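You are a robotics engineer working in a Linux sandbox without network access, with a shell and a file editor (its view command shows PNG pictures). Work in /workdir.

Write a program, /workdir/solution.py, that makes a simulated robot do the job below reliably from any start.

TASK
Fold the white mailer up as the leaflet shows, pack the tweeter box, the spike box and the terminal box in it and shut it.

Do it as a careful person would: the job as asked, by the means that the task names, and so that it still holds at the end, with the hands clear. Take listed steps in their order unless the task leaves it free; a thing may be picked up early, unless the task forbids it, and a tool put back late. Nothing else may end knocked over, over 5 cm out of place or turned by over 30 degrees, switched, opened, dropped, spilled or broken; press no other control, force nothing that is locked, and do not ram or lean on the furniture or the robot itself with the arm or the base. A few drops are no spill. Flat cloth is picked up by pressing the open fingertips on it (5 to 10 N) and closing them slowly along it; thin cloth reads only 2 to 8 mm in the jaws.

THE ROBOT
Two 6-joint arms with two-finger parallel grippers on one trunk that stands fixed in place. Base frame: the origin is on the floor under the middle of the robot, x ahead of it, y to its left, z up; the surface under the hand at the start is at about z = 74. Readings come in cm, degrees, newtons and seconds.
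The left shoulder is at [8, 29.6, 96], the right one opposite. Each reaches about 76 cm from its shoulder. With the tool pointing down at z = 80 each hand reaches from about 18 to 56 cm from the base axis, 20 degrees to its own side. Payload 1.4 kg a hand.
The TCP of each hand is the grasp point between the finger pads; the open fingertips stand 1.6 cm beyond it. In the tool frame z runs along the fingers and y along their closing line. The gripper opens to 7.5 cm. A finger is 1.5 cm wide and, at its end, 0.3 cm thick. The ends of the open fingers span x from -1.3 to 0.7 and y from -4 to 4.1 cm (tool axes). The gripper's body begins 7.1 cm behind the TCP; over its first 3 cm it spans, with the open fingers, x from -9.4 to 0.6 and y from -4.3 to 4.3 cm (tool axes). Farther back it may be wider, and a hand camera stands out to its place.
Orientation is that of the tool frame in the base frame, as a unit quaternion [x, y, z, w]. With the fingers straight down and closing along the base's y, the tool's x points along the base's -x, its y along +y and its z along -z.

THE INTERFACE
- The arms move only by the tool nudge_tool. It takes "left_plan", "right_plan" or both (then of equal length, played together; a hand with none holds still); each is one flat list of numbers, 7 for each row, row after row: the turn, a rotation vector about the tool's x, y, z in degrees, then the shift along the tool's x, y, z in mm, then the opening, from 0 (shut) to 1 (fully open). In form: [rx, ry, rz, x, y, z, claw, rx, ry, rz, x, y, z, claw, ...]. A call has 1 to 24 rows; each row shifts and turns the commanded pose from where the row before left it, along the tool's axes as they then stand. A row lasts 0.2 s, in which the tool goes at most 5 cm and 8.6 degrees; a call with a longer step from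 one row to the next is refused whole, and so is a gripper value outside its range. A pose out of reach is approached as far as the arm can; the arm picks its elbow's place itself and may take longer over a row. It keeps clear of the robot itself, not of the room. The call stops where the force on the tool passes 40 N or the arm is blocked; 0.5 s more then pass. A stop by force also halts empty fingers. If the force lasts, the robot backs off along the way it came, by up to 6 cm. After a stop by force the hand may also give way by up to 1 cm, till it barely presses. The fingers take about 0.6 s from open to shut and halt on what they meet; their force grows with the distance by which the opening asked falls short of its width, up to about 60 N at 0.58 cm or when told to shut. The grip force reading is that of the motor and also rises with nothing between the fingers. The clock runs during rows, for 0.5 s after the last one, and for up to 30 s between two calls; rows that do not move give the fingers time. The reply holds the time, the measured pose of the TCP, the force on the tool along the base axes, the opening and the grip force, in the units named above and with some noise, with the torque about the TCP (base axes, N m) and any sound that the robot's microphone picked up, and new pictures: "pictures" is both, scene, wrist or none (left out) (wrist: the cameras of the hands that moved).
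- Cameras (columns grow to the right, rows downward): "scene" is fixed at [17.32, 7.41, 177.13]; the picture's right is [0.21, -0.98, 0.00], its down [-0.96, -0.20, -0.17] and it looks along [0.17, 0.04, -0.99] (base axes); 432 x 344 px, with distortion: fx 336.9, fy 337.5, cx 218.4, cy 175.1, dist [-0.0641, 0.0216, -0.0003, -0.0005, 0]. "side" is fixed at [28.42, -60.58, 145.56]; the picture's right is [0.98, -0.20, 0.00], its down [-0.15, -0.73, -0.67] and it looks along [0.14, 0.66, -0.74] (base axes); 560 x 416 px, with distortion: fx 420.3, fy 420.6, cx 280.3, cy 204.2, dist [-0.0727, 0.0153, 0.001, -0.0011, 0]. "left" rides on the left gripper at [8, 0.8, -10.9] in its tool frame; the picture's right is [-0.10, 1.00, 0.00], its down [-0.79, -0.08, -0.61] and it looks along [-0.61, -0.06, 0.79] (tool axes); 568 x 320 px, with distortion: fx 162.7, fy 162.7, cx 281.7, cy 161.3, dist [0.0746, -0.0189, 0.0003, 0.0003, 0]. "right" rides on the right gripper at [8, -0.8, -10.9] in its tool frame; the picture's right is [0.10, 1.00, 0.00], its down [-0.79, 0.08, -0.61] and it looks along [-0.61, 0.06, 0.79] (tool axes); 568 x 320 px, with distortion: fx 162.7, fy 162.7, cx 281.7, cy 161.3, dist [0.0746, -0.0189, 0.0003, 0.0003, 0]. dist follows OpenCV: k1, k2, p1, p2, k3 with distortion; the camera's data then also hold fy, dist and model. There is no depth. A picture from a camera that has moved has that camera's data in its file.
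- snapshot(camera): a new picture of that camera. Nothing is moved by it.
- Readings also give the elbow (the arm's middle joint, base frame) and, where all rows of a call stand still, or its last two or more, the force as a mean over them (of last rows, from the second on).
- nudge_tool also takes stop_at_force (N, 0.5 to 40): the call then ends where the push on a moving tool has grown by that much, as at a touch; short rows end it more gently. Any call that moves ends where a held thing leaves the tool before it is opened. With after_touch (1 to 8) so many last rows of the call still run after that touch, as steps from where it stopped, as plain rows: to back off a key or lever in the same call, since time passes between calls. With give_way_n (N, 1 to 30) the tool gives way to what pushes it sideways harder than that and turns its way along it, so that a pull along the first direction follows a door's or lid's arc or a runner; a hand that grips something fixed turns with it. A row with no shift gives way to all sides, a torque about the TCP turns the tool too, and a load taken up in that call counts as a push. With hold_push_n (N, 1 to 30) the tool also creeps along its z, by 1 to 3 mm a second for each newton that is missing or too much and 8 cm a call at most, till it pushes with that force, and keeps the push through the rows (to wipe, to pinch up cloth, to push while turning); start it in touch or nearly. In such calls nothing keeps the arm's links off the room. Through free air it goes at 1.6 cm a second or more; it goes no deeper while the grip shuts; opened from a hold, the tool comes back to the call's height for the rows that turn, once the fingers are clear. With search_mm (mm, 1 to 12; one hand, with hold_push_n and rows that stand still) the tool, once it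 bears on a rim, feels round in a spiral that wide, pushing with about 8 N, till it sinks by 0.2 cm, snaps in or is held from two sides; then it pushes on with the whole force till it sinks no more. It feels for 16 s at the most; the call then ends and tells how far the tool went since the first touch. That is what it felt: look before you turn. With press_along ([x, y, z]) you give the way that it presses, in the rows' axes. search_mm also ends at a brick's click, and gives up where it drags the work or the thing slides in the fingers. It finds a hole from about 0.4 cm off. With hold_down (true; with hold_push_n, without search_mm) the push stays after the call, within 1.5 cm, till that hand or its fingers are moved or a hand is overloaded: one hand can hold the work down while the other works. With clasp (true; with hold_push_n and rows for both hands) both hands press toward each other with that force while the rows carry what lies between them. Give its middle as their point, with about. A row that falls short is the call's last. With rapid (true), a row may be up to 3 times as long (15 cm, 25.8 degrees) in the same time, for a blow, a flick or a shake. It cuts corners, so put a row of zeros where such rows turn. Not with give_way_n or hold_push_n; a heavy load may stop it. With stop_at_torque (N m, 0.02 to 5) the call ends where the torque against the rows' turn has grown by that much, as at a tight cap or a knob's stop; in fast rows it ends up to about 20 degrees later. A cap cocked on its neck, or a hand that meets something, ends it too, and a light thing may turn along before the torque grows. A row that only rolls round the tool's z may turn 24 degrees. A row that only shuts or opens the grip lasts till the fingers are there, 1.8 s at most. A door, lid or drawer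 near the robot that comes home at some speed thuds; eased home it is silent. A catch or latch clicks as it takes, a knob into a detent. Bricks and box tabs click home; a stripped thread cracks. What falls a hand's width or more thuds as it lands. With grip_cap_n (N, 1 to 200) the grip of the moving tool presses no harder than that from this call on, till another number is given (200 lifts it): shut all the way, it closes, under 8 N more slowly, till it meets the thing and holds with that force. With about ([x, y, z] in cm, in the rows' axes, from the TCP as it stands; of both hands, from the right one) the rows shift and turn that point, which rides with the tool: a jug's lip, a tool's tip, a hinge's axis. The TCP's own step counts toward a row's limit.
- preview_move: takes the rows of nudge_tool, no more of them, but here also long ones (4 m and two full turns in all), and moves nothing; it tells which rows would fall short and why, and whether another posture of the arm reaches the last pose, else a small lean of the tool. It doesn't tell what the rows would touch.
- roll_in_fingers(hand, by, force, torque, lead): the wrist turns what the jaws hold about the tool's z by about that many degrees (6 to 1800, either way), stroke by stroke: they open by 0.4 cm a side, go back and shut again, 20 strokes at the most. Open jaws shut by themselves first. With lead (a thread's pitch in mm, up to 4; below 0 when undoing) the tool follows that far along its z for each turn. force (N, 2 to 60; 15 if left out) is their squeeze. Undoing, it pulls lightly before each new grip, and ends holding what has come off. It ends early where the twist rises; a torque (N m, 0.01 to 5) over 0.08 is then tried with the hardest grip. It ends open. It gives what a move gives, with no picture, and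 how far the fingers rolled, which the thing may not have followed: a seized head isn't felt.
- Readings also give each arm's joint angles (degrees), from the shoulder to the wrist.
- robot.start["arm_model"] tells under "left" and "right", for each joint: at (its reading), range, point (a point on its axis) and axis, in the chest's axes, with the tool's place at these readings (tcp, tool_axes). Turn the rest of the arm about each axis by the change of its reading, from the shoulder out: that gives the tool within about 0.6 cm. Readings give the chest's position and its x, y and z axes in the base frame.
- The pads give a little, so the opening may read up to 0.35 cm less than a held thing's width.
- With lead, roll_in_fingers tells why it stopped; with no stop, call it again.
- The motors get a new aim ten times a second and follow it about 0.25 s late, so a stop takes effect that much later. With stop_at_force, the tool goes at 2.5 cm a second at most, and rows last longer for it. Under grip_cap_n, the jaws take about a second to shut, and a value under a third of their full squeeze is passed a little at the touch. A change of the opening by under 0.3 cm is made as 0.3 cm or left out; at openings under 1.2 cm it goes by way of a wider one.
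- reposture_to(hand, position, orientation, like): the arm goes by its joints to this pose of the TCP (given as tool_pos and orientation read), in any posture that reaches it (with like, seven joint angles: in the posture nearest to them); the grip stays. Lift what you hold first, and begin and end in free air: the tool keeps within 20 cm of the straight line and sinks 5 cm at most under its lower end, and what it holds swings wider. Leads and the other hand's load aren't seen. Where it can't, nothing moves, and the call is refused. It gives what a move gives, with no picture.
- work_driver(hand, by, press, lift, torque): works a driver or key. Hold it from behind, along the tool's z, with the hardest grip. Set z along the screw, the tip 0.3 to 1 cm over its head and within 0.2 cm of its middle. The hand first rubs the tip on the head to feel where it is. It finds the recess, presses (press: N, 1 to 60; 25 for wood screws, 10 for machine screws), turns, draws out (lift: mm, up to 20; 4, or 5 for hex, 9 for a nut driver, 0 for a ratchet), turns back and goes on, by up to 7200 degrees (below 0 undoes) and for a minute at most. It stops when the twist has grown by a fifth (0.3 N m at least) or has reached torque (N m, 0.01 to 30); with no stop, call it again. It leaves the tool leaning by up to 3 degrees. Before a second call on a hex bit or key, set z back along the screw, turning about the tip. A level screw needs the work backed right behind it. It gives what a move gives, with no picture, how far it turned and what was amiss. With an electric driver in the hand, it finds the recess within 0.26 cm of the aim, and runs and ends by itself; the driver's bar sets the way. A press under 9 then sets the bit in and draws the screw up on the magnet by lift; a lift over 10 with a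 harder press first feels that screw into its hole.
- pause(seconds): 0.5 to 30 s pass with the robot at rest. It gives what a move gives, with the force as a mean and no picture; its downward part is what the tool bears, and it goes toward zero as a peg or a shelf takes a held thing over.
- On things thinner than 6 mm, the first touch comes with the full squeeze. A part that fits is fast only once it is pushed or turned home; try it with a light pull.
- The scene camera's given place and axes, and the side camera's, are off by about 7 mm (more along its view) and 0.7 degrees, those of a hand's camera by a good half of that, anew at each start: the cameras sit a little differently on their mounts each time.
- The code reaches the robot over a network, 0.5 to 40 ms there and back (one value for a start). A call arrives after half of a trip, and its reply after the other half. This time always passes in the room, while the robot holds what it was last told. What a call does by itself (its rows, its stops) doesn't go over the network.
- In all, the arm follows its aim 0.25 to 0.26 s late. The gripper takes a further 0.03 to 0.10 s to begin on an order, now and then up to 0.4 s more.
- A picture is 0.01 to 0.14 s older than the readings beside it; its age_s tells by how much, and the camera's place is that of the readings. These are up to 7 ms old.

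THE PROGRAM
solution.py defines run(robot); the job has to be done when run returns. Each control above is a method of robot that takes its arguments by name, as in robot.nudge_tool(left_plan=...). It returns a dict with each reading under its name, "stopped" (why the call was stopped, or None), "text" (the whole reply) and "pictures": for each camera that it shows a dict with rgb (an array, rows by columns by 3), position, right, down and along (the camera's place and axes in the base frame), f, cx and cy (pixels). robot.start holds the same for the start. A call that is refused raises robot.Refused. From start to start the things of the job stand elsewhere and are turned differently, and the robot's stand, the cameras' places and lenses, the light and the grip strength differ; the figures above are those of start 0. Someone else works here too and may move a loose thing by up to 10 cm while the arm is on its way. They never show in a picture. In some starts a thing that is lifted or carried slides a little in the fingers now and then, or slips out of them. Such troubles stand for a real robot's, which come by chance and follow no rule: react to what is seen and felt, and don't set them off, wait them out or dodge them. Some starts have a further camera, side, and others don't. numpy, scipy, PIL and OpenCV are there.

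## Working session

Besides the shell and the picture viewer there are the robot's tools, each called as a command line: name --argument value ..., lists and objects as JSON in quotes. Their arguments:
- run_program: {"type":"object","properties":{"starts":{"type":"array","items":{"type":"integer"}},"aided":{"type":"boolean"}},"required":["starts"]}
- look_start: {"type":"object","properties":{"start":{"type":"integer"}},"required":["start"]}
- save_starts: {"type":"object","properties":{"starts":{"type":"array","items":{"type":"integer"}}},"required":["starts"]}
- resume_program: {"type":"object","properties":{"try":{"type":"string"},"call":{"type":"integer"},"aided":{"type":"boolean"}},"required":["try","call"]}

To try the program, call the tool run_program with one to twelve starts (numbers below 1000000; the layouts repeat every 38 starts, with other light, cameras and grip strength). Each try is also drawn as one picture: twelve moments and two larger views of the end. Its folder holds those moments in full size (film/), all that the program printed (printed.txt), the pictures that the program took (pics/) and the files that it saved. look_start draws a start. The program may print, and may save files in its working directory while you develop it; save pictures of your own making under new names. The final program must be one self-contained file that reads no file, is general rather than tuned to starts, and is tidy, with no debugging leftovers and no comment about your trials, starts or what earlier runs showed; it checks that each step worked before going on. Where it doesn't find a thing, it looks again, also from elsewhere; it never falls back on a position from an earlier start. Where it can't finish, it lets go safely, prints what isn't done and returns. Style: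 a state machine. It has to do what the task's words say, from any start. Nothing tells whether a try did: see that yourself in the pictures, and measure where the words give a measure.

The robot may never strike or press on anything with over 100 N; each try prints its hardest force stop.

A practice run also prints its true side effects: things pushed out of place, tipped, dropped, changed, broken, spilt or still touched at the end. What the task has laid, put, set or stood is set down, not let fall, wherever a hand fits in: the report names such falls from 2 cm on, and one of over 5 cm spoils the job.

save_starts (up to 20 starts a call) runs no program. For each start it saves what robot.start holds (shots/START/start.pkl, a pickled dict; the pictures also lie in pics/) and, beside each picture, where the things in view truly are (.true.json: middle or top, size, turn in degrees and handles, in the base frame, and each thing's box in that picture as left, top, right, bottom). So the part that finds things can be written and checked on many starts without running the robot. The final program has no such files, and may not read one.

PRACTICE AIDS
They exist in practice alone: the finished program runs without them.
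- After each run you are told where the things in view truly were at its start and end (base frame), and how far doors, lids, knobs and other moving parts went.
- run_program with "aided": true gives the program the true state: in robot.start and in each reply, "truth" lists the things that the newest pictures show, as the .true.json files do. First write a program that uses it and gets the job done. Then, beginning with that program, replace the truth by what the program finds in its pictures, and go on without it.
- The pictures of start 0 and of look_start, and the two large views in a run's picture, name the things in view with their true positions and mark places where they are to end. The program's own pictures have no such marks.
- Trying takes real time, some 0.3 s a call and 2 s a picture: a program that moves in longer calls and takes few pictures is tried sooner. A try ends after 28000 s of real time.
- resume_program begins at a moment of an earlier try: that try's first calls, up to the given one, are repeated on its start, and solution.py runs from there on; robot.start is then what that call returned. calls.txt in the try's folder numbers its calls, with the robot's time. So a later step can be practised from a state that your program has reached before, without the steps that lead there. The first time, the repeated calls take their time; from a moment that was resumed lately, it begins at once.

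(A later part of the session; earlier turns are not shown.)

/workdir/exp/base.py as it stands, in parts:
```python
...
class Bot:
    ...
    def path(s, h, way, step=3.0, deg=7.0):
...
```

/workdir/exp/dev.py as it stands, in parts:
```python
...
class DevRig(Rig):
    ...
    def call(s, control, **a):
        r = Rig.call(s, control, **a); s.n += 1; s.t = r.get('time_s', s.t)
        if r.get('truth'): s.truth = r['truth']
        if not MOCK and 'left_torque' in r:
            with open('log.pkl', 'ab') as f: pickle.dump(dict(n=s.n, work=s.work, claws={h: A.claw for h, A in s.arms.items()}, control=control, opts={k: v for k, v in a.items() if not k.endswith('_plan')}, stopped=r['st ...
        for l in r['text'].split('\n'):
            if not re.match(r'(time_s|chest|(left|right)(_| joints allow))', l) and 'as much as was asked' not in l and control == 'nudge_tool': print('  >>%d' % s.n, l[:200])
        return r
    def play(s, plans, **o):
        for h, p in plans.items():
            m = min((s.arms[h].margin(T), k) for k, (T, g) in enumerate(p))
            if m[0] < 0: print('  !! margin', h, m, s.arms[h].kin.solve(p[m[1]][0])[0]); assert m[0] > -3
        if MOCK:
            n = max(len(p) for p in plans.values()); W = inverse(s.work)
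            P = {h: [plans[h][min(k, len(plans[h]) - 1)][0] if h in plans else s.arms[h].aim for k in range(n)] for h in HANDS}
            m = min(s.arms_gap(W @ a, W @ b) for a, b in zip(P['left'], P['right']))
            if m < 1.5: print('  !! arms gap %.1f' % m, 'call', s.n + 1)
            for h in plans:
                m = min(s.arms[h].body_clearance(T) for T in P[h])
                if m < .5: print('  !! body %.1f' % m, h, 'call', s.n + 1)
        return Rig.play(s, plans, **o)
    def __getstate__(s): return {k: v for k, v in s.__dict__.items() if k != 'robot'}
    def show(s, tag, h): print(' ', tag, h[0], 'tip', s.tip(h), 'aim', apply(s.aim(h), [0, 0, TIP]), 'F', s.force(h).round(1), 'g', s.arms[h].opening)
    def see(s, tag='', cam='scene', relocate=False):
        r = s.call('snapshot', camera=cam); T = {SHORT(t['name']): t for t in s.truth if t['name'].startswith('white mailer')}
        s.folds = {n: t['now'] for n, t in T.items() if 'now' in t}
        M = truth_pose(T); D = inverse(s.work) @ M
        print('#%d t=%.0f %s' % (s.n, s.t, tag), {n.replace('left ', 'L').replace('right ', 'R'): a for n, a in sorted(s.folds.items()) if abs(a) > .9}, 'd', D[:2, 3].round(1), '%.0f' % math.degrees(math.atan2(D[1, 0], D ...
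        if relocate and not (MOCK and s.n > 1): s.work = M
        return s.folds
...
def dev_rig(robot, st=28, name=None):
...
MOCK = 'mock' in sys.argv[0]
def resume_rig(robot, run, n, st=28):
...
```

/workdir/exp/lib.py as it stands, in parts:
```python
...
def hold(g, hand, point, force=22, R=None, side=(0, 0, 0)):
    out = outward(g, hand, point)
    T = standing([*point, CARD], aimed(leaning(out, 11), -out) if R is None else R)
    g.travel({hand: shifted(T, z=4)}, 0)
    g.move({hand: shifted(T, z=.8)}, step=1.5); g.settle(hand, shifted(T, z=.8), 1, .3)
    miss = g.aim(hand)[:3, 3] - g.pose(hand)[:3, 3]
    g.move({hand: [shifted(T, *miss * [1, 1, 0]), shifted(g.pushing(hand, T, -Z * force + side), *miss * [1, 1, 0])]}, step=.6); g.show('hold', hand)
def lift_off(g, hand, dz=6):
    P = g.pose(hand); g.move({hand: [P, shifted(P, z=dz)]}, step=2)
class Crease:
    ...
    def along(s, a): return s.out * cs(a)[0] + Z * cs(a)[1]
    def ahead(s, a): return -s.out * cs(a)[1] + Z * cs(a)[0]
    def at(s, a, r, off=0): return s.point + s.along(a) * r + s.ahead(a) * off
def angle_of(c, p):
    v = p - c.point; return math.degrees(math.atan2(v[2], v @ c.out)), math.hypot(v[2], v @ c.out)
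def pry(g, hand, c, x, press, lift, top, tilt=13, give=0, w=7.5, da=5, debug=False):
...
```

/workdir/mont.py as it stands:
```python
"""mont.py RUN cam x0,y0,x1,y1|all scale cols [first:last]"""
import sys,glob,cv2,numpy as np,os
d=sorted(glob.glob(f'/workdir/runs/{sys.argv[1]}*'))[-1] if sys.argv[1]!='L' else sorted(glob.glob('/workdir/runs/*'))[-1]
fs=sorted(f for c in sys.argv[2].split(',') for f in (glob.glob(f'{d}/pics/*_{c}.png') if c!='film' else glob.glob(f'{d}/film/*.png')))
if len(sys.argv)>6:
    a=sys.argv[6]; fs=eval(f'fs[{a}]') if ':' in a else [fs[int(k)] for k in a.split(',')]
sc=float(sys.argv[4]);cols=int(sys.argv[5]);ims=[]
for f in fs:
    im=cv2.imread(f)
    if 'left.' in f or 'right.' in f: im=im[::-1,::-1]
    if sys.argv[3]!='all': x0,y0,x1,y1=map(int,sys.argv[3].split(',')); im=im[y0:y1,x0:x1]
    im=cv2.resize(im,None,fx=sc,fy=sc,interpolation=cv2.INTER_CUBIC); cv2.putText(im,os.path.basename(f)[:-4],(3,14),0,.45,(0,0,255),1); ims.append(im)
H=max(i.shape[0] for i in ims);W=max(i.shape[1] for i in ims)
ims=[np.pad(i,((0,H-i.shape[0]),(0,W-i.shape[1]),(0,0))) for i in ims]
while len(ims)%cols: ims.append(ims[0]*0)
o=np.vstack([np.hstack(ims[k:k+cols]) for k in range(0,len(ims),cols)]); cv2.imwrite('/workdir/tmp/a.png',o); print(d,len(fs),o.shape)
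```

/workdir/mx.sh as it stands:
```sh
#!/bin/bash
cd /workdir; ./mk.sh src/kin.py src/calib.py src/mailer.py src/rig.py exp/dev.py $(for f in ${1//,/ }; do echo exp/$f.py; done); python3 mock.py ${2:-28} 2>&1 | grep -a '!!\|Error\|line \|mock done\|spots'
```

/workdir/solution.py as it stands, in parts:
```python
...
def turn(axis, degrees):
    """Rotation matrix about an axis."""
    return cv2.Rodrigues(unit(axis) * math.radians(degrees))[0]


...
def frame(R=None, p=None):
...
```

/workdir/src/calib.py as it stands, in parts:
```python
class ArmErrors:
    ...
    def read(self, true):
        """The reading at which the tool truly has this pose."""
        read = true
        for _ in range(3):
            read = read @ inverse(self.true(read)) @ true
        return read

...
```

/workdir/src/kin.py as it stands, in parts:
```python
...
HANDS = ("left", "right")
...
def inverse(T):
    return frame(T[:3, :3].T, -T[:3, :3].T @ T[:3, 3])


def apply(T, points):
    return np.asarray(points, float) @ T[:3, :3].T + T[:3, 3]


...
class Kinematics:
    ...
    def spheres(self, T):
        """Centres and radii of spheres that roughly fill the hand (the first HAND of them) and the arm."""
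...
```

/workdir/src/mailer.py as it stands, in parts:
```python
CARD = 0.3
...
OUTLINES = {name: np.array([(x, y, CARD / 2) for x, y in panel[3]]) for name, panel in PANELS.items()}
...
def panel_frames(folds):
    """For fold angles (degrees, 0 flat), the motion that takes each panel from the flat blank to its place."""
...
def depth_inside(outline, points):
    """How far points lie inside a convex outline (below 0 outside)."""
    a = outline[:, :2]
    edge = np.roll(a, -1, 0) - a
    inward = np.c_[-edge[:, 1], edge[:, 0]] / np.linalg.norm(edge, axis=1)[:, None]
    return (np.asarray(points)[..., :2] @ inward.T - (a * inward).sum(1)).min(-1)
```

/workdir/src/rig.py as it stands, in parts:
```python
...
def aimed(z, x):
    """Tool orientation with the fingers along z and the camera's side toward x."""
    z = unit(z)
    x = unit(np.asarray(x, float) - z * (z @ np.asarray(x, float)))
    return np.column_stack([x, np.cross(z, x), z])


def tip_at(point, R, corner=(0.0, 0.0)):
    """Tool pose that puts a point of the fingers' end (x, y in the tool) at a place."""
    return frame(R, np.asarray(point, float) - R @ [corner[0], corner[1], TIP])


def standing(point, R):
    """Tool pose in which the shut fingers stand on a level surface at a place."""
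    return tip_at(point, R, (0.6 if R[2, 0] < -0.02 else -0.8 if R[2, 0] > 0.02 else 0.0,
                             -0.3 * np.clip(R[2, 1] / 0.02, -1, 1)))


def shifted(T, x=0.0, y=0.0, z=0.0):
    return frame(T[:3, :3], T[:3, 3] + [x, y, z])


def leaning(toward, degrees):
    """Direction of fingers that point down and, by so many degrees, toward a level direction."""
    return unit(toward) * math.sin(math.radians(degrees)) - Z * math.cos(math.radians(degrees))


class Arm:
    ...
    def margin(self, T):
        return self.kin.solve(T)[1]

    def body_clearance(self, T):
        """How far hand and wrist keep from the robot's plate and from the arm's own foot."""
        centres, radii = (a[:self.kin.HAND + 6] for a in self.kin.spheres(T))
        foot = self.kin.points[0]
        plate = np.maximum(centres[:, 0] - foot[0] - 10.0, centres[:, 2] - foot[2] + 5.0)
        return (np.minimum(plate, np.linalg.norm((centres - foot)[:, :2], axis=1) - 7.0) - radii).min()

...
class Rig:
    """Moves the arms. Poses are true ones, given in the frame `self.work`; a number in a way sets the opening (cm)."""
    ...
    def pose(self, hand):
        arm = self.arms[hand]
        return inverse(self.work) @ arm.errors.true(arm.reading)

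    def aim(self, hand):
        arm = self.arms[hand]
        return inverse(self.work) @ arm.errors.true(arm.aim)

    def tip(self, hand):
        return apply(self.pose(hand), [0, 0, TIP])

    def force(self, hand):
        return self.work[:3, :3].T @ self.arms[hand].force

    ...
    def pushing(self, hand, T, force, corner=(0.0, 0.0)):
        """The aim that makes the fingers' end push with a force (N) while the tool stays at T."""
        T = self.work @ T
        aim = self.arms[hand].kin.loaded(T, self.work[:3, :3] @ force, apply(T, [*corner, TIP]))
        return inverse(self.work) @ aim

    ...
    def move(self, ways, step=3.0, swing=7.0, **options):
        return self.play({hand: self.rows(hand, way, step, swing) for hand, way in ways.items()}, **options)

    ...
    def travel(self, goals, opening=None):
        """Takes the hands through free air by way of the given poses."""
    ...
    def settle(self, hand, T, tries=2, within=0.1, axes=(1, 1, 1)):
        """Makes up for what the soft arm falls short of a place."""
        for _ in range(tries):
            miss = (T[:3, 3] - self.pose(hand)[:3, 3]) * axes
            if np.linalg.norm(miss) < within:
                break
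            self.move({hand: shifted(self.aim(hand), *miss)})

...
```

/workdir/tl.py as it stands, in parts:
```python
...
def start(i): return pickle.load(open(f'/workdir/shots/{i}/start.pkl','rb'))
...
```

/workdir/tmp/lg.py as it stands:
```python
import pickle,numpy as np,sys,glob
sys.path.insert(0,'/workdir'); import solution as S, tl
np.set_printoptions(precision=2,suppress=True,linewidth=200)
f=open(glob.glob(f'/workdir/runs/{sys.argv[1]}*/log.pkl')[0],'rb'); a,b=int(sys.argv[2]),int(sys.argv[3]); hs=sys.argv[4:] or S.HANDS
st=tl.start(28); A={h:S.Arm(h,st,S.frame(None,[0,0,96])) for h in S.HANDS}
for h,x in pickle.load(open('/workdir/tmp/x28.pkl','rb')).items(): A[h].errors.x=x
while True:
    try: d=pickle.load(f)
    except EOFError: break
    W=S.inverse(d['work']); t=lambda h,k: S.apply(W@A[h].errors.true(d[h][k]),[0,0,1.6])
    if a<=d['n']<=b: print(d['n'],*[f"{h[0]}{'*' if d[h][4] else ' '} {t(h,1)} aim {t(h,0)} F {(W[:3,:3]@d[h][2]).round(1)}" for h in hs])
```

View /workdir/start0/pics/000_side.png

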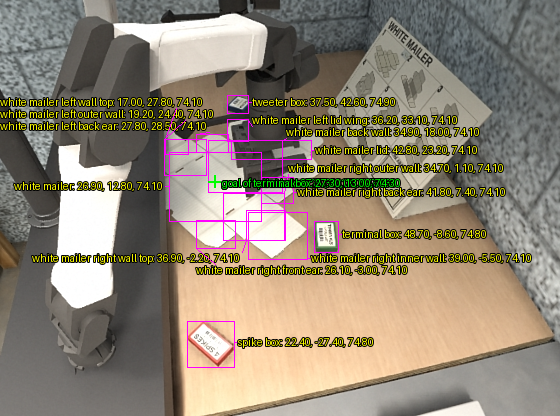

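```bash
cd /workdir; cat > exp/f9.py <<'EOF'
def run(robot):
    g = resume_rig(robot, '040', 69); h = 'left'; dz = -.07
    c = Crease((-3, 5.9), Y, 7.3)
    P = lambda a, r, t: shifted(tip_at(c.at(a, r, -.3), aimed(leaning(-Y, t), -X)), z=dz)
    g.move({h: [(P(8, 29, 45), 0), P(2.5, 27, 48), P(3, 22.5, 50)]}, step=1.5); g.show('under', h)
    g.move({h: [P(a, 22.5, 50 + a / 5) for a in range(10, 71, 10)]}, step=2.5); g.see('lifted')
    g.move({h: [P(74, 17, 62), P(77, 11, 60), g.pushing(h, P(80, 7, 58), c.ahead(80) * 2), g.pushing(h, P(85, 5.2, 55), c.ahead(85) * 3.5)]}, step=2); g.see('down %.0f r %.1f' % angle_of(c, g.tip(h)))
    W = lambda a, t=55: g.pushing(h, P(a, 5.2, t), c.ahead(a) * np.interp(a, [130, 150], [3.5, 14]))
    g.move({h: [W(95), W(105)]}, step=1.2); g.see('105: %.0f r %.1f' % angle_of(c, g.tip(h)), cam=h)
    g.move({h: [P(85, 5.2, 58), P(70, 5.2, 62), P(55, 5.2, 66)]}, step=1.2); g.see('rel: %.0f r %.1f' % angle_of(c, g.tip(h)))
    r = 'right'; lift_off(g, r, 9)
    S = standing([-3, -6.4, .5], aimed(leaning(Y, 52), -X))
    g.travel({r: [standing([-3, -10, 11], aimed(leaning(Y, 30), -X)), shifted(S, y=-2.5, z=3)]})
    g.move({r: shifted(S, y=-.7, z=.3)}, step=1.5); g.settle(r, S, 2, .2); g.show('stop', r); g.see('stop')
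    for A in ([70, 85], [100, 115], [130, 140], [150]):
        g.move({h: [W(a, np.interp(a, [60, 90, 150], [64, 55, 35])) for a in A]}, step=1.2); g.see('at %.0f r %.1f %s' % (*angle_of(c, g.tip(h)), g.force(h)), cam=h)
    g.call('pause', seconds=3)
    g.move({h: [P(a, 5.2, np.interp(a, [60, 90, 150], [64, 55, 35])) for a in range(140, 59, -20)] + [shifted(P(60, 5.2, 64), y=4)]}, step=2); g.see('back')
EOF
./mx.sh lib,f9
```

```text
mock done 14 calls 26.6
```

resume_program --try "040_start28" --call 69 --aided true

```text
start 28: the program ran to its end; ended at 134 s after 25 calls; force stops 0; side effects: none; picture: runs/041_start28/film.png
truly, at the start (base frame, cm): white mailer middle [35.5, 1.8, 74.1], turned -90.0 degrees; tweeter box middle [50.2, 34.7, 74.9], turned 11.0 degrees; white mailer inside top [35.9, 1.8, 74.3], turned -90.0 degrees; spike box middle [58.6, -23.6, 74.8], turned 80.0 degrees; terminal box middle [41.7, -29.9, 74.8], turned 43.0 degrees; white mailer left outer wall middle [35.4, 15.8, 74.1], turned to -0.0 degrees (shut 90.0, open 0.0); white mailer left front ear middle [26.0, 14.4, 74.1], turned to -0.0 degrees (shut 90.0, open 0.0); white mailer left wall top middle [35.4, 19.8, 74.1], turned to 0.0 degrees (shut 90.0, open 0.0); red lead middle [36.4, -63.0, 74.3]; white mailer front wall middle [25.9, 1.8, 74.1], turned to -0.0 degrees (shut 90.0, open 0.0); white mailer left back ear middle [44.8, 14.5, 74.1], turned to 0.0 degrees (shut 90.0, open 0.0); white mailer left inner wall middle [35.4, 23.7, 74.1], turned to 0.0 degrees (shut 90.0, open 0.0); white mailer back wall middle [45.0, 1.8, 74.1], turned to -0.0 degrees (shut 90.0, open 0.0); red plug middle [48.8, -60.6, 74.7], turned -90.0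 degrees; red plug middle [48.8, -65.4, 74.7], turned -90.0 degrees; white mailer right front ear middle [26.1, -10.9, 74.1], turned to -0.0 degrees (shut 90.0, open 0.0)
truly, at the end (base frame, cm): white mailer middle [35.8, -4.2, 74.2], turned -2.0 degrees; tweeter box middle [50.2, 34.7, 74.9], turned 11.0 degrees; white mailer inside top [35.8, -3.8, 74.3], turned -2.0 degrees; spike box middle [58.6, -23.6, 74.8], turned 80.0 degrees; terminal box middle [41.7, -29.9, 74.8], turned 43.0 degrees; white mailer front wall middle [35.6, -10.7, 77.7], turned to 80.6 degrees (shut 90.0, open 0.0); white mailer lid middle [36.2, 10.9, 83.3], turned to 6.3 degrees (shut 90.0, open 0.0); white mailer back wall middle [36.0, 4.4, 76.6], turned to 42.0 degrees (shut 90.0, open 0.0); white mailer left lid wing middle [24.3, 11.3, 83.3], turned to 0.1 degrees (shut 90.0, open 0.0); white mailer left front ear middle [22.9, -10.3, 77.6], turned to -0.9 degrees (shut 90.0, open 0.0); white mailer left back ear middle [23.4, 4.7, 76.5], turned to 0.1 degrees (shut 90.0, open 0.0); white mailer tuck flap middle [36.4, 16.9, 90.1], turned to 0.5 degrees (shut 90.0, open 0.0); white mailer left outer wall middle [21.8, -3.8, 74.1], turned to -0.6 degrees (shut 90.0, open 0.0); white mailer right front ear middle [48.2, -11.1, 77.6], turned to -0.9 degrees (shut 90.0, open 0.0); white mailer right lid wing middle [48.1, 10.6, 83.3], turned to 0.0 degrees (shut 90.0, open 0.0); white mailer left wall top middle [17.8, -3.7, 74.1], turned to -0.0 degrees (shut 90.0, open 0.0)
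truly, parts that move: white mailer left outer wall turns from 90 (shut) to 0 (open) degrees: -0 at the start, -0.6 to 0.1 on the way, -0.6 at the end; white mailer left front ear turns from 90 (shut) to 0 (open) degrees: -0 at the start, -0.9 to -0 on the way, -0.9 at the end; white mailer left wall top turns from 90 (shut) to 0 (open) degrees: 0 at the start, 0 to 0 on the way, -0 at the end; white mailer front wall turns from 90 (shut) to 0 (open) degrees: -0 at the start, -0 to 81.8 on the way, 80.6 at the end; white mailer left back ear turns from 90 (shut) to 0 (open) degrees: 0 at the start, 0 to 0.1 on the way, 0.1 at the end; white mailer left inner wall turns from 90 (shut) to 0 (open) degrees: 0 at the start, 0 to 0 on the way, 0 at the end; white mailer back wall turns from 90 (shut) to 0 (open) degrees: -0 at the start, -0 to 101.7 on the way, 42 at the end; white mailer right front ear turns from 90 (shut) to 0 (open) degrees: -0 at the start, -0.9 to -0 on the way, -0.9 at the end
  under l tip [-3.3  28.59  0.82] aim [-3.   28.38  0.96] F [ 1.   1.6 -0.5] g 0.0
#72 t=110 lifted {'back': 40.9, 'front': 81.2, 'lid': 37.8, 'tuck': 3.1} d [-0. -0.] 0 
#74 t=112 down 88 r 7.1 {'back': 88.3, 'front': 81.2, 'lid': 16.3, 'tuck': 1.3} d [-0.1  0. ] 0 
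#76 t=113 105: 102 r 7.0 {'back': 101.7, 'front': 81.2, 'lid': -4.5} d [-0.1  0. ] 0 
#78 t=115 rel: 51 r 5.3 {'back': 53.5, 'front': 81.2, 'lid': 5.4} d [-0.1  0. ] 0 
  stop r tip [-2.86 -6.26  0.87] aim [-3.41 -6.25 -0.2 ] F [-1.3 -0.5  1.3] g 0.0
#83 t=121 stop {'back': 50.1, 'front': 81.8, 'lid': 5.2} d [-0.  -0.3] 1 
#85 t=123 at 86 r 5.5 [-1.85  2.16 -0.7 ] {'back': 60.2, 'front': 81.7, 'lid': 6.0} d [-0.  -0.4] 1 tilt 12
#87 t=124 at 110 r 4.6 [-1.61  5.37  1.  ] {'back': 47.2, 'front': 81.2, 'lid': 6.0} d [ 0.  -1.1] 1 tilt 22
#89 t=126 at 132 r 1.6 [-0.79  8.89  1.6 ] {'back': 77.5, 'front': 81.2, 'lid': 7.5} d [-0.2 -0.8] 3 tilt 6
#91 t=127 at -174 r 1.1 [-0.64 11.29  8.5 ] {'back': 88.6, 'front': 81.2, 'lid': 8.6} d [-0.3 -0.7] 3 tilt 1
#94 t=134 back {'back': 42.0, 'front': 80.6, 'lid': 6.3} d [ 0.2 -0.6] -0
```

```bash
cd /workdir; python3 mont.py L film all 0.7 4; python3 tmp/lg.py 041 70 94
```

```text
/workdir/runs/041_start28 12 (840, 1792, 3)
70 l* [-3.3  28.59  0.82] aim [-3.   28.38  0.96] F [ 1.   1.6 -0.5] r  [-3.45 -0.34  0.26] aim [-6.11 -3.65 -5.07] F [ 0.6 -3.9 24.4]
71 l* [-2.69 14.27 20.89] aim [-3.   13.88 21.12] F [ 1.2  1.  -0.1] r  [-3.45 -0.34  0.26] aim [-6.11 -3.65 -5.07] F [ 1.3 -3.8 25.2]
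73 l* [-3.09  6.1   7.2 ] aim [-2.98  5.89  5.96] F [-1.6  3.2  3.9] r  [-3.45 -0.34  0.25] aim [-6.11 -3.65 -5.07] F [ 0.9 -3.1 24. ]
75 l* [-3.07  4.39  6.98] aim [-3.06  4.29  5.44] F [-0.   5.4  5.8] r  [-3.45 -0.34  0.25] aim [-6.11 -3.65 -5.07] F [ 1.2 -3.5 24.8]
77 l* [-3.07  9.2   4.24] aim [-3.    9.13  4.17] F [0.4 0.2 1. ] r  [-3.45 -0.33  0.26] aim [-6.11 -3.65 -5.07] F [ 1.  -4.4 25.8]
79 l  [-3.07  9.2   4.23] aim [-3.    9.13  4.17] F [0.6 0.3 0.4] r* [-3.39 -0.17  9.61] aim [-3.45 -0.33  9.26] F [-0.1  0.2 -0.8]
80 l  [-3.08  9.21  4.22] aim [-3.    9.13  4.17] F [-0.9  0.2 -0.2] r* [-2.64 -8.59  4.67] aim [-3.   -8.72  3.74] F [-1.4  1.3  0.2]
81 l  [-3.08  9.21  4.22] aim [-3.    9.13  4.17] F [0.9 0.1 0.2] r* [-2.58 -6.88  1.97] aim [-3.   -6.92  1.04] F [-1.4 -0.2  0.5]
82 l  [-3.08  9.21  4.22] aim [-3.    9.13  4.17] F [0.3 0.3 0.9] r* [-2.86 -6.26  0.87] aim [-3.41 -6.25 -0.2 ] F [-1.3 -0.5  1.3]
84 l* [-3.39  6.33  5.64] aim [-3.    5.92  5.94] F [-1.8  2.2 -0.7] r  [-2.82 -6.34  0.78] aim [-3.41 -6.25 -0.2 ] F [-0.1 -0.9  1. ]
86 l* [-3.45  4.35  4.47] aim [-3.05  3.41  5.05] F [-1.6  5.4  1. ] r  [-2.72 -6.59  0.42] aim [-3.41 -6.25 -0.2 ] F [ 0.4 -2.6  2. ]
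88 l* [-3.89  4.83  1.36] aim [-3.51  1.78  2.52] F [-0.8  8.9  1.6] r  [-2.72 -6.67  0.44] aim [-3.41 -6.25 -0.2 ] F [ 1.  -4.5  2.9]
90 l* [-4.09  4.85  0.03] aim [-4.15  2.05  0.25] F [-0.6 11.3  8.5] r  [-2.72 -6.68  0.43] aim [-3.41 -6.25 -0.2 ] F [ 0.1 -4.4  2.8]
92 l  [-4.09  4.85  0.05] aim [-4.15  2.05  0.25] F [-0.5 11.3  8.4] r  [-2.72 -6.68  0.43] aim [-3.41 -6.25 -0.2 ] F [ 0.3 -4.   2.7]
93 l* [-3.15 12.73  4.58] aim [-3.   12.76  4.43] F [-2.  -1.2  0.7] r  [-2.86 -6.49  0.49] aim [-3.41 -6.25 -0.2 ] F [ 0.4 -1.3  0.5]
```

View /workdir/tmp/a.png

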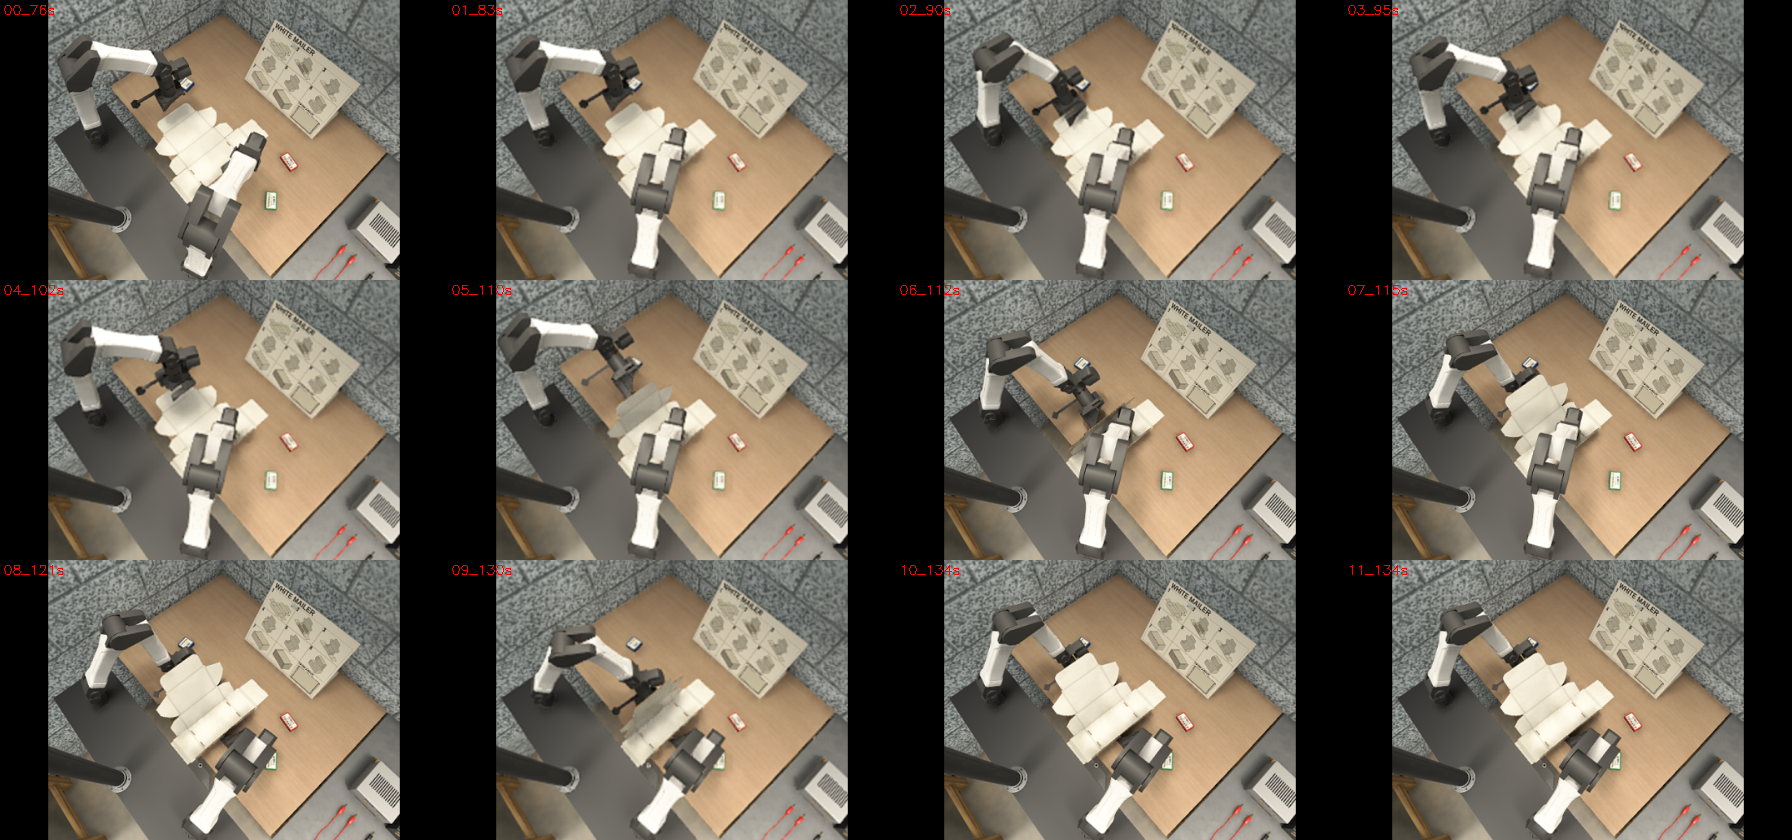

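```bash
cd /workdir; cat >> exp/dev.py <<'EOF'
def panel_gap(folds, centres, radii):
    out = {}
    for n, F in panel_frames(folds).items():
        p = apply(inverse(F), centres); d = np.hypot(np.maximum(0, -depth_inside(OUTLINES[n], p)), p[:, 2] - CARD / 2) - radii - CARD / 2
        out[n] = (d.min(), int(d.argmin()))
    return out
def check(g, tag, folds, hands=HANDS, T=None):
    if not MOCK: return
    for h in hands:
        c, r = g.arms[h].kin.spheres(g.work @ (g.aim(h) if T is None else T)); c = apply(inverse(g.work), c); r = r.copy(); r[:2] = -9
        bad = {n: '%.1f@%d' % v for n, v in panel_gap(folds, c, r).items() if v[0] < .3}
        if bad: print('  !! touch', tag, h, bad)
EOF
cat > exp/g1.py <<'EOF'
def back(g):
    h = 'left'
    g.travel({h: standing([-3, 28, 10], aimed(-Z, -X))})
    hold(g, 'right', (-3, -2.8), 25, aimed(leaning(Y, 38), -X), side=Y * 4)
    c = Crease((-3, 12.6), Y, 18.7)
    dz, a = pry(g, h, c, -X, 10, 1.1, 40, give=.5)
    here = g.pose(h); g.move({h: [here, shifted(here, *c.along(a) * 2.5)]}, step=1.2); g.see('rel', cam=h)
    c = Crease((-3, 5.9), Y, 7.3)
    tilt = lambda a: np.interp(a, [0, 60, 90, 150], [50, 64, 55, 38])
    P = lambda a, r=5.2: shifted(tip_at(c.at(a, r, -.3), aimed(leaning(-Y, tilt(a)), -X)), z=dz)
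    W = lambda a: g.pushing(h, P(a), c.ahead(a) * np.interp(a, [60, 80, 130, 150], [1.5, 3.5, 4.5, 14]))
    g.move({h: [(P(8, 29), 0), P(2.5, 27), P(3, 22.5)]}, step=1.5); g.show('under', h)
    g.move({h: [P(a, 22.5) for a in range(10, 71, 10)] + [P(80, 16), P(90, 11), P(95, 8), P(78, 6), P(62, 5), P(58, 5)]}, step=2.5); g.see('down %.0f r %.1f' % angle_of(c, g.tip(h)))
    for A in ([70, 85, 100], [115, 130], [140, 150]):
        g.move({h: [W(a) for a in A]}, step=1.2); g.see('at %.0f r %.1f %s' % (*angle_of(c, g.tip(h)), g.force(h)), cam='side')
    g.call('pause', seconds=3)
    g.move({h: [P(a) for a in range(140, 59, -20)] + [shifted(P(60), y=7)]}, step=2); g.see('back')
def run(robot):
    g = dev_rig(robot, name='A')
    back(g)
EOF
./mx.sh lib,g1
```

```text
mock done 18 calls 41.2
```

resume_program --try "024_start28" --call 21 --aided true

```text
start 28: the program ran to its end; ended at 82 s after 26 calls; force stops 0; side effects: mailer is still touched; picture: runs/042_start28/film.png
truly, at the start (base frame, cm): white mailer middle [35.5, 1.8, 74.1], turned -90.0 degrees; tweeter box middle [50.2, 34.7, 74.9], turned 11.0 degrees; white mailer inside top [35.9, 1.8, 74.3], turned -90.0 degrees; spike box middle [58.6, -23.6, 74.8], turned 80.0 degrees; terminal box middle [41.7, -29.9, 74.8], turned 43.0 degrees; white mailer left outer wall middle [35.4, 15.8, 74.1], turned to -0.0 degrees (shut 90.0, open 0.0); white mailer left front ear middle [26.0, 14.4, 74.1], turned to -0.0 degrees (shut 90.0, open 0.0); white mailer left wall top middle [35.4, 19.8, 74.1], turned to 0.0 degrees (shut 90.0, open 0.0); red lead middle [36.4, -63.0, 74.3]; white mailer front wall middle [25.9, 1.8, 74.1], turned to -0.0 degrees (shut 90.0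, open 0.0); white mailer left back ear middle [44.8, 14.5, 74.1], turned to 0.0 degrees (shut 90.0, open 0.0); white mailer left inner wall middle [35.4, 23.7, 74.1], turned to 0.0 degrees (shut 90.0, open 0.0); white mailer back wall middle [45.0, 1.8, 74.1], turned to -0.0 degrees (shut 90.0, open 0.0); red plug middle [48.8, -60.6, 74.7], turned -90.0 degrees; red plug middle [48.8, -65.4, 74.7], turned -90.0 degrees; white mailer right front ear middle [26.1, -10.9, 74.1], turned to -0.0 degrees (shut 90.0, open 0.0)
truly, at the end (base frame, cm): white mailer middle [35.6, -3.6, 74.1], turned -1.0 degrees; tweeter box middle [50.2, 34.7, 74.9], turned 11.0 degrees; white mailer inside top [35.6, -3.2, 74.3], turned -1.0 degrees; spike box middle [58.6, -23.6, 74.8], turned 80.0 degrees; terminal box middle [41.7, -29.9, 74.8], turned 43.0 degrees; white mailer front wall middle [35.4, -13.1, 74.2], turned to 0.0 degrees (shut 90.0, open 0.0); white mailer left front ear middle [22.8, -12.8, 74.2], turned to 0.1 degrees (shut 90.0, open 0.0); white mailer back wall middle [35.7, 3.2, 77.7], turned to 75.4 degrees (shut 90.0, open 0.0); white mailer lid middle [35.8, 5.6, 86.8], turned to -0.5 degrees (shut 90.0, open 0.0); white mailer left outer wall middle [21.6, -3.3, 74.2], turned to 0.0 degrees (shut 90.0, open 0.0); white mailer left lid wing middle [23.8, 5.8, 86.8], turned to 0.1 degrees (shut 90.0, open 0.0); white mailer left back ear middle [23.1, 3.5, 77.5], turned to -1.0 degrees (shut 90.0, open 0.0); white mailer left wall top middle [17.6, -3.3, 74.2], turned to 0.0 degrees (shut 90.0, open 0.0); white mailer right front ear middle [48.1, -13.2, 74.2], turned to 0.0 degrees (shut 90.0, open 0.0); white mailer tuck flap middle [35.8, 8.1, 95.5],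 turned to -1.3 degrees (shut 90.0, open 0.0); white mailer right outer wall middle [49.6, -3.8, 74.1], turned to 0.0 degrees (shut 90.0, open 0.0)
truly, parts that move: white mailer left outer wall turns from 90 (shut) to 0 (open) degrees: -0 at the start, -0.3 to -0 on the way, 0 at the end; white mailer left front ear turns from 90 (shut) to 0 (open) degrees: -0 at the start, -0 to 0.1 on the way, 0.1 at the end; white mailer left wall top turns from 90 (shut) to 0 (open) degrees: 0 at the start, 0 to 0 on the way, 0 at the end; white mailer front wall turns from 90 (shut) to 0 (open) degrees: -0 at the start, -0 to 0.1 on the way, 0 at the end; white mailer left back ear turns from 90 (shut) to 0 (open) degrees: 0 at the start, -11.4 to 0.1 on the way, -1 at the end; white mailer left inner wall turns from 90 (shut) to 0 (open) degrees: 0 at the start, 0 to 0 on the way, 0 at the end; white mailer back wall turns from 90 (shut) to 0 (open) degrees: -0 at the start, -0.1 to 140.6 on the way, 75.4 at the end; white mailer right front ear turns from 90 (shut) to 0 (open) degrees: -0 at the start, -0 to -0 on the way, 0 at the end
  hold r tip [-3.5  -3.21  0.28] aim [-6.63 -7.32 -5.4 ] F [-0.1 -6.1 24.2] g 0.0
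  in [ 0.03 -0.63 -0.09] [-0.48  9.79  4.5 ]
  pried 41.0 r 18.43 [-0.66  8.99  4.2 ]
#34 t=60 rel {'lid': 10.7} d [0. 0.] -0 
  under l tip [-3.46 28.49  0.74] aim [-3.   28.38  0.94] F [-0.3  0.5  0. ] g 0.0
#38 t=71 down 59 r 5.5 {'back': 60.8, 'lid': 16.2, 'tuck': 1.2} d [0. 0.] -0 
#40 t=73 at 93 r 4.5 [-0.85  2.78 -0.7 ] {'back': 92.9, 'lid': 16.4} d [0. 0.] -0 
#42 t=74 at 125 r 4.6 [1.2  5.52 3.6 ] {'back': 123.6, 'lid': 4.9, 'tuck': -1.4} d [0. 0.] -0 
#44 t=76 at 143 r 4.5 [-0.27  9.5  13.2 ] {'back': 139.7, 'Lback ear': -8.8, 'lid': -17.2, 'Rback ear': -8.8, 'tuck': -2.5} d [0. 0.] -0 
#47 t=82 back {'back': 75.4, 'Lback ear': -1.0, 'tuck': -1.3} d [0. 0.] -0
```

```bash
cd /workdir; cat > exp/g2.py <<'EOF'
def front(g):
    h = 'right'; F = {'back': 76}
    lift_off(g, h, 3)
    g.travel({h: standing([-3, -15, 6], aimed(-Z, -X)), 'left': [standing([-8, 18, 12], aimed(leaning(-Y, 50), -X)), standing([-12, 14, 23], aimed(leaning(X - Y, 35), -X)), standing([-12, 3, 23], aimed(leaning(X, 20), -X)), standing([-4, 1.5, 14], aimed(-Z, -X))]}, 0)
    check(g, 'over', F)
    hold(g, 'left', (-3, 2.6), 27, aimed(-Z, -X), side=-Y * 5); check(g, 'hold', F, ['left'], g.pose('left') if not MOCK else standing([-3, 2.6, .3], aimed(-Z, -X)))
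    g.see('held')
    c = Crease((-3, -5.9), -Y, 7.25)
    dz, a = pry(g, h, c, -X, 13, 3.2, 45)
    tilt = lambda a: np.interp(a, [0, 90, 150], [52, 58, 50])
    P = lambda a, r=5.2: shifted(tip_at(c.at(a, r, -.3), aimed(leaning(Y, tilt(a)), -X)), z=dz)
    W = lambda a: g.pushing(h, P(a), c.ahead(a) * np.interp(a, [130, 150], [3.5, 14]))
    here = g.pose(h)
    g.move({h: [here, shifted(here, *c.along(a) * 1.5), (P(8, 9), 0), P(9, 5.5)]}, step=1.2)
    g.move({h: [W(a) for a in range(20, 151, 10)]}, step=1.2); g.call('pause', seconds=4); g.see('over %.0f r %.1f %s' % (*angle_of(c, g.tip(h) - Z * dz), g.force(h)), cam='side')
    g.move({h: [P(a) for a in range(140, 59, -20)] + [P(60, 9)]}, step=2); g.see('front')
def run(robot):
    g = resume_rig(robot, '042', 47)
    front(g)
EOF
./mx.sh lib,g2
```

```text
  !! arms gap -3.1 call 56
  !! arms gap -2.8 call 57
  !! arms gap -2.9 call 58
  !! arms gap -0.2 call 59
  !! arms gap -0.1 call 62
mock done 12 calls 30.4
```

```bash
cd /workdir; cat > tmp/gap.py <<'EOF'
import sys,pickle; sys.path.insert(0,'/workdir'); sys.argv[0]='mock'
from solution import *
import tl
class R: start=tl.start(28)
g=dev_rig(R()); g.work=frame(turn(Z,-1),[35.6,-3.6,74])
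def worst(L,Rr):
    (a,ra),(b,rb)=(g.arms[h].kin.spheres(g.work@T) for h,T in zip(HANDS,(L,Rr)))
    d=np.linalg.norm(a[:,None]-b,axis=2)-ra[:,None]-rb; i,j=np.unravel_index(d.argmin(),d.shape); return '%.1f L%d R%d'%(d.min(),i,j)
if __name__=='__main__':
    L=standing([-3,2.6,.3],aimed(-Z,-X)); c,r=g.arms['left'].kin.spheres(g.work@L); print(np.c_[np.arange(len(r)),apply(inverse(g.work),c),r])
    c=Crease((-3,-5.9),-Y,7.25)
    for lean in (0,8,15):
      L=standing([-3,2.6,.3],aimed(leaning(-Y,lean),-X))
      for a in (0,45):
        R0=aimed(leaning(Y,13),-X); T=tip_at(c.at(a,7.25),R0,(0,np.sign(R0[:,1]@c.out)*3.75)); print(lean,a,worst(L,T),worst(g.pushing('left',L,-27*Z-5*Y),g.pushing('right',T,13*Y)))
      print(lean,'sweep',worst(L,tip_at(c.at(143,5.2,-.3),aimed(leaning(Y,50),-X))))
      cc,r=g.arms['left'].kin.spheres(g.work@L); print({n:'%.1f@%d'%v for n,v in panel_gap({'back':76},apply(inverse(g.work),cc),r).items() if v[0]<2})
EOF
python3 tmp/gap.py
```

```text
[[  0.    -3.     2.6    1.3    1.  ]
 [  1.    -1.8    2.6    3.5    1.  ]
 [  2.    -7.     2.6   13.7    1.  ]
 [  3.    -0.6    2.6    5.9    2.4 ]
 [  4.   -11.3    2.6   13.2    2.4 ]
 [  5.     4.2    0.4    9.1    2.3 ]
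 [  6.     4.2    4.8    9.1    2.3 ]
 [  7.     1.4    0.4    9.1    2.3 ]
 [  8.     1.4    4.8    9.1    2.3 ]
 [  9.    -1.4    0.4    9.1    2.3 ]
 [ 10.    -1.4    4.8    9.1    2.3 ]
 [ 11.     1.4    2.6   12.4    3.  ]
 [ 12.     1.4    2.6   15.4    3.  ]
 [ 13.     1.4    2.6   18.54   4.3 ]
 [ 14.     3.46   0.62  18.53   4.3 ]
 [ 15.     5.53  -1.37  18.53   4.3 ]
 [ 16.     1.4    2.6   25.93   4.5 ]
 [ 17.     2.82   1.23  22.23   4.5 ]
 [ 18.     4.24  -0.14  18.53   4.5 ]
 [ 19.   -14.16  17.61  38.93   3.3 ]
 [ 20.   -11.93  15.47  37.07   3.3 ]
 [ 21.    -9.71  13.32  35.21   3.3 ]
 [ 22.    -7.49  11.18  33.36   3.3 ]
 [ 23.    -5.27   9.04  31.5    3.3 ]
 [ 24.    -3.05   6.89  29.64   3.3 ]
 [ 25.    -0.82   4.75  27.79   3.3 ]
 [ 26.     1.4    2.6   25.93   3.3 ]
 [ 27.   -28.75  31.69  22.02   4.7 ]
 [ 28.   -26.32  29.34  24.84   4.7 ]
 [ 29.   -23.89  27.    27.66   4.7 ]
 [ 30.   -21.45  24.65  30.47   4.7 ]
 [ 31.   -19.02  22.31  33.29   4.7 ]
 [ 32.   -16.59  19.96  36.11   4.7 ]
 [ 33.   -14.16  17.61  38.93   4.7 ]]
0 0 1.4 L15 R15 -2.7 L15 R6
0 45 0.3 L15 R6 -2.3 L18 R3
0 sweep 2.3 L9 R3
{'base': '0.0@0', 'back': '1.0@6', 'lid': '0.8@6'}
8 0 3.8 L15 R15 0.1 L15 R6
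8 45 2.6 L15 R6 -0.4 L15 R3
8 sweep 3.1 L3 R0
{'base': '0.0@0', 'back': '0.0@8', 'lid': '-0.2@8', 'tuck': '1.1@13'}
15 0 6.2 L15 R15 2.8 L15 R6
15 45 4.8 L15 R6 1.8 L15 R3
15 sweep 3.7 L3 R0
{'base': '0.0@0', 'back': '-1.0@6', 'lid': '-1.3@6', 'tuck': '-1.0@13', 'left wing': '0.8@4'}
```

```bash
cd /workdir; python3 - <<'EOF'
s=open('exp/dev.py').read()
s=s.replace("    def __getstate__","""    def pushing(s, h, T, force, corner=(0., 0.)):
        A = Rig.pushing(s, h, T, force, corner)
        if not MOCK: return A
        m = s.arms[h].margin(s.work @ A); b = s.arms[h].body_clearance(s.work @ A)
        if m < 0 or b < .5: print('  !! ff margin %.1f body %.1f' % (m, b), h, 'call', s.n + 1)
        return T
    def __getstate__""")
open('exp/dev.py','w').write(s)
s=open('exp/g2.py').read()
s=s.replace("hold(g, 'left', (-3, 2.6), 27, aimed(-Z, -X), side=-Y * 5); check(g, 'hold', F, ['left'], g.pose('left') if not MOCK else standing([-3, 2.6, .3], aimed(-Z, -X)))","hold(g, 'left', (-3, 2.5), 27, aimed(leaning(-Y, 6), -X), side=-Y * 5)")
open('exp/g2.py','w').write(s)
EOF
./mx.sh lib,g2
```

```text
mock done 12 calls 23.599999999999998
```

resume_program --try "042_start28" --call 47 --aided true

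```text
start 28: the program ran to its end; ended at 114 s after 18 calls; force stops 0; side effects: mailer is still touched; picture: runs/043_start28/film.png
truly, at the start (base frame, cm): white mailer middle [35.5, 1.8, 74.1], turned -90.0 degrees; tweeter box middle [50.2, 34.7, 74.9], turned 11.0 degrees; white mailer inside top [35.9, 1.8, 74.3], turned -90.0 degrees; spike box middle [58.6, -23.6, 74.8], turned 80.0 degrees; terminal box middle [41.7, -29.9, 74.8], turned 43.0 degrees; white mailer left outer wall middle [35.4, 15.8, 74.1], turned to -0.0 degrees (shut 90.0, open 0.0); white mailer left front ear middle [26.0, 14.4, 74.1], turned to -0.0 degrees (shut 90.0, open 0.0); white mailer left wall top middle [35.4, 19.8, 74.1], turned to 0.0 degrees (shut 90.0, open 0.0); red lead middle [36.4, -63.0, 74.3]; white mailer front wall middle [25.9, 1.8, 74.1], turned to -0.0 degrees (shut 90.0, open 0.0); white mailer left back ear middle [44.8, 14.5, 74.1], turned to 0.0 degrees (shut 90.0, open 0.0); white mailer left inner wall middle [35.4, 23.7, 74.1], turned to 0.0 degrees (shut 90.0, open 0.0); white mailer back wall middle [45.0, 1.8, 74.1], turned to -0.0 degrees (shut 90.0, open 0.0); red plug middle [48.8, -60.6, 74.7], turned -90.0 degrees; red plug middle [48.8, -65.4, 74.7], turned -90.0 degrees; white mailer right front ear middle [26.1, -10.9, 74.1], turned to -0.0 degrees (shut 90.0, open 0.0)
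truly, at the end (base frame, cm): white mailer middle [35.6, -3.6, 74.1], turned -1.0 degrees; tweeter box middle [50.2, 34.7, 74.9], turned 11.0 degrees; white mailer inside top [35.6, -3.2, 74.3], turned -1.0 degrees; spike box middle [58.6, -23.6, 74.8], turned 80.0 degrees; terminal box middle [41.7, -29.9, 74.8], turned 43.0 degrees; white mailer back wall middle [35.7, 3.2, 77.7], turned to 75.4 degrees (shut 90.0, open 0.0); white mailer front wall middle [35.4, -13.1, 74.2], turned to 0.0 degrees (shut 90.0, open 0.0); white mailer left back ear middle [23.1, 3.4, 77.5], turned to -1.0 degrees (shut 90.0, open 0.0); white mailer left outer wall middle [21.6, -3.4, 74.2], turned to 0.0 degrees (shut 90.0, open 0.0); white mailer left front ear middle [22.8, -12.8, 74.2], turned to 0.1 degrees (shut 90.0, open 0.0); white mailer lid middle [35.7, 5.6, 86.8], turned to -0.5 degrees (shut 90.0, open 0.0); white mailer left wall top middle [17.6, -3.3, 74.2], turned to 0.0 degrees (shut 90.0, open 0.0); white mailer left lid wing middle [23.8, 5.8, 86.7], turned to 0.1 degrees (shut 90.0, open 0.0); white mailer right back ear middle [48.3, 3.0, 77.5], turned to -1.0 degrees (shut 90.0, open 0.0); white mailer right front ear middle [48.1, -13.2, 74.2], turned to 0.0 degrees (shut 90.0, open 0.0); white mailer right outer wall middle [49.6, -3.9, 74.1], turned to 0.0 degrees (shut 90.0, open 0.0)
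truly, parts that move: white mailer left outer wall turns from 90 (shut) to 0 (open) degrees: -0 at the start, -0.3 to -0 on the way, 0 at the end; white mailer left front ear turns from 90 (shut) to 0 (open) degrees: -0 at the start, -0 to 0.1 on the way, 0.1 at the end; white mailer left wall top turns from 90 (shut) to 0 (open) degrees: 0 at the start, 0 to 0 on the way, 0 at the end; white mailer front wall turns from 90 (shut) to 0 (open) degrees: -0 at the start, -0 to 0.1 on the way, 0 at the end; white mailer left back ear turns from 90 (shut) to 0 (open) degrees: 0 at the start, -11.4 to 0.1 on the way, -1 at the end; white mailer left inner wall turns from 90 (shut) to 0 (open) degrees: 0 at the start, 0 to 0 on the way, 0 at the end; white mailer back wall turns from 90 (shut) to 0 (open) degrees: -0 at the start, -0.1 to 140.6 on the way, 75.4 at the end; white mailer right front ear turns from 90 (shut) to 0 (open) degrees: -0 at the start, -0 to -0 on the way, 0 at the end
  hold l tip [-3.51  2.29 -0.21] aim [-4.9   4.31 -5.94] F [ 1.3  4.2 25.7] g 0.0
#54 t=94 held {'back': 75.4, 'Lback ear': -1.0, 'Rback ear': -1.0} d [0. 0.] -0 
  >>58 right hand out of reach, approached as far as the arm can: row 13 (row 13: the arm would meet the other arm; short by 0.6 cm and 1.0 degrees)
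  in [0.1  0.32 0.25] [-0.7  -5.51  2.  ]
  >>59 right hand out of reach, approached as far as the arm can: row 1 (row 1: the arm would meet the other arm; short by 0.6 cm and 1.0 degrees)
  pried -0.9 r 7.25 [-0.12 -4.6   3.7 ]
#63 t=112 over 169 r 6.1 [-1.2  -0.22  0.3 ] {'back': 75.4, 'Lback ear': -1.0, 'Rback ear': -1.0} d [0. 0.] -0 
#65 t=114 front {'back': 75.4, 'Lback ear': -1.0, 'Rback ear': -1.0} d [0. 0.] -0
```

```bash
cd /workdir; python3 - <<'EOF'
s=open('exp/dev.py').read()
a=s.index("    def pushing(s"); b=s.index("    def __getstate__")
s=s[:a]+s[b:]
s=s.replace("if m < 1.5: print('  !! arms gap","if m < .5: print('  !! arms gap")
open('exp/dev.py','w').write(s)
EOF
cat > exp/g3.py <<'EOF'
FRONT = Crease((-3, -5.9), -Y, 7.25)
def front_pry(g):
    h = 'right'
    g.travel({h: standing([-3, -15, 6], aimed(-Z, -X))}, 0)
    hold(g, 'left', (-3, 3.5), 27, aimed(leaning(-Y + .2 * X, 28), -X), side=-Y * 5)
    dz, a = pry(g, h, FRONT, -X, 13, 3.2, 45)
    here = g.pose(h); g.move({h: [here, shifted(here, *FRONT.along(a) * 1.5)]}, step=1.2); g.see('pried', cam=h)
    lift_off(g, 'left', 4)
    return dz
def back(g):
    h = 'left'
    g.travel({h: standing([-3, 28, 10], aimed(-Z, -X))})
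    hold(g, 'right', (-3, -2.8), 25, aimed(leaning(Y, 38), -X), side=Y * 4)
    c = Crease((-3, 12.6), Y, 18.7)
    dz, a = pry(g, h, c, -X, 10, 1.1, 40, give=.5)
    here = g.pose(h); g.move({h: [here, shifted(here, *c.along(a) * 2.5)]}, step=1.2); g.see('rel', cam=h)
    c = Crease((-3, 5.9), Y, 7.3)
    tilt = lambda a: np.interp(a, [0, 60, 90, 150], [50, 64, 55, 38])
    P = lambda a, r=5.5: shifted(tip_at(c.at(a, r, -.3), aimed(leaning(-Y, tilt(a)), -X)), z=dz)
    W = lambda a: g.pushing(h, P(a), c.ahead(a) * np.interp(a, [60, 80, 130, 150], [1.5, 3.5, 5, 20]))
    g.move({h: [(P(8, 29), 0), P(2.5, 27), P(3, 22.5)]}, step=1.5); g.show('under', h)
    g.move({h: [P(a, 22.5) for a in range(10, 71, 10)] + [P(80, 16), P(90, 11), P(95, 8), P(78, 6), P(62, 5.2), P(58, 5.2)]}, step=2.5)
    g.move({h: [W(a) for a in range(70, 151, 10)]}, step=1.2); g.call('pause', seconds=5); g.see('at %.0f r %.1f %s' % (*angle_of(c, g.tip(h)), g.force(h)), cam='side')
    g.move({h: [P(a) for a in range(140, 59, -20)] + [shifted(P(60), y=7)]}, step=2); g.see('back', cam=h)
def front(g, dz):
    h = 'right'; c = FRONT
    tilt = lambda a: np.interp(a, [0, 90, 150], [52, 58, 48])
    P = lambda a, r=5.2: shifted(tip_at(c.at(a, r, -.3), aimed(leaning(Y, tilt(a)), -X)), z=dz)
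    W = lambda a: g.pushing(h, P(a), c.ahead(a) * np.interp(a, [130, 150], [3.5, 16]))
    lift_off(g, h, 4)
    g.travel({h: [shifted(P(8, 9), z=4), P(8, 9)], 'left': [standing([-8, 18, 12], aimed(leaning(-Y, 50), -X)), standing([-12, 14, 23], aimed(leaning(X - Y, 35), -X)), standing([-12, 3, 23], aimed(leaning(X, 20), -X)), standing([-4, 1.5, 14], aimed(-Z, -X))]}, 0)
    hold(g, 'left', (-3, 2.5), 20, aimed(leaning(-Y, 6), -X), side=-Y * 3)
    g.settle(h, P(8, 9), 1); g.move({h: P(9, 5.5)}, step=1.2); g.see('under', cam=h)
    g.move({h: [W(a) for a in range(20, 151, 10)]}, step=1.2); g.call('pause', seconds=4); g.see('over %.0f r %.1f %s' % (*angle_of(c, g.tip(h) - Z * dz), g.force(h)), cam='side')
    g.move({h: [P(a) for a in range(140, 59, -20)] + [P(60, 9)]}, step=2); g.see('front')
def run(robot):
    g = dev_rig(robot, name='A')
    dz = front_pry(g); back(g); front(g, dz)
EOF
./mx.sh lib,g3
```

```text
mock done 34 calls 77.59999999999998
```

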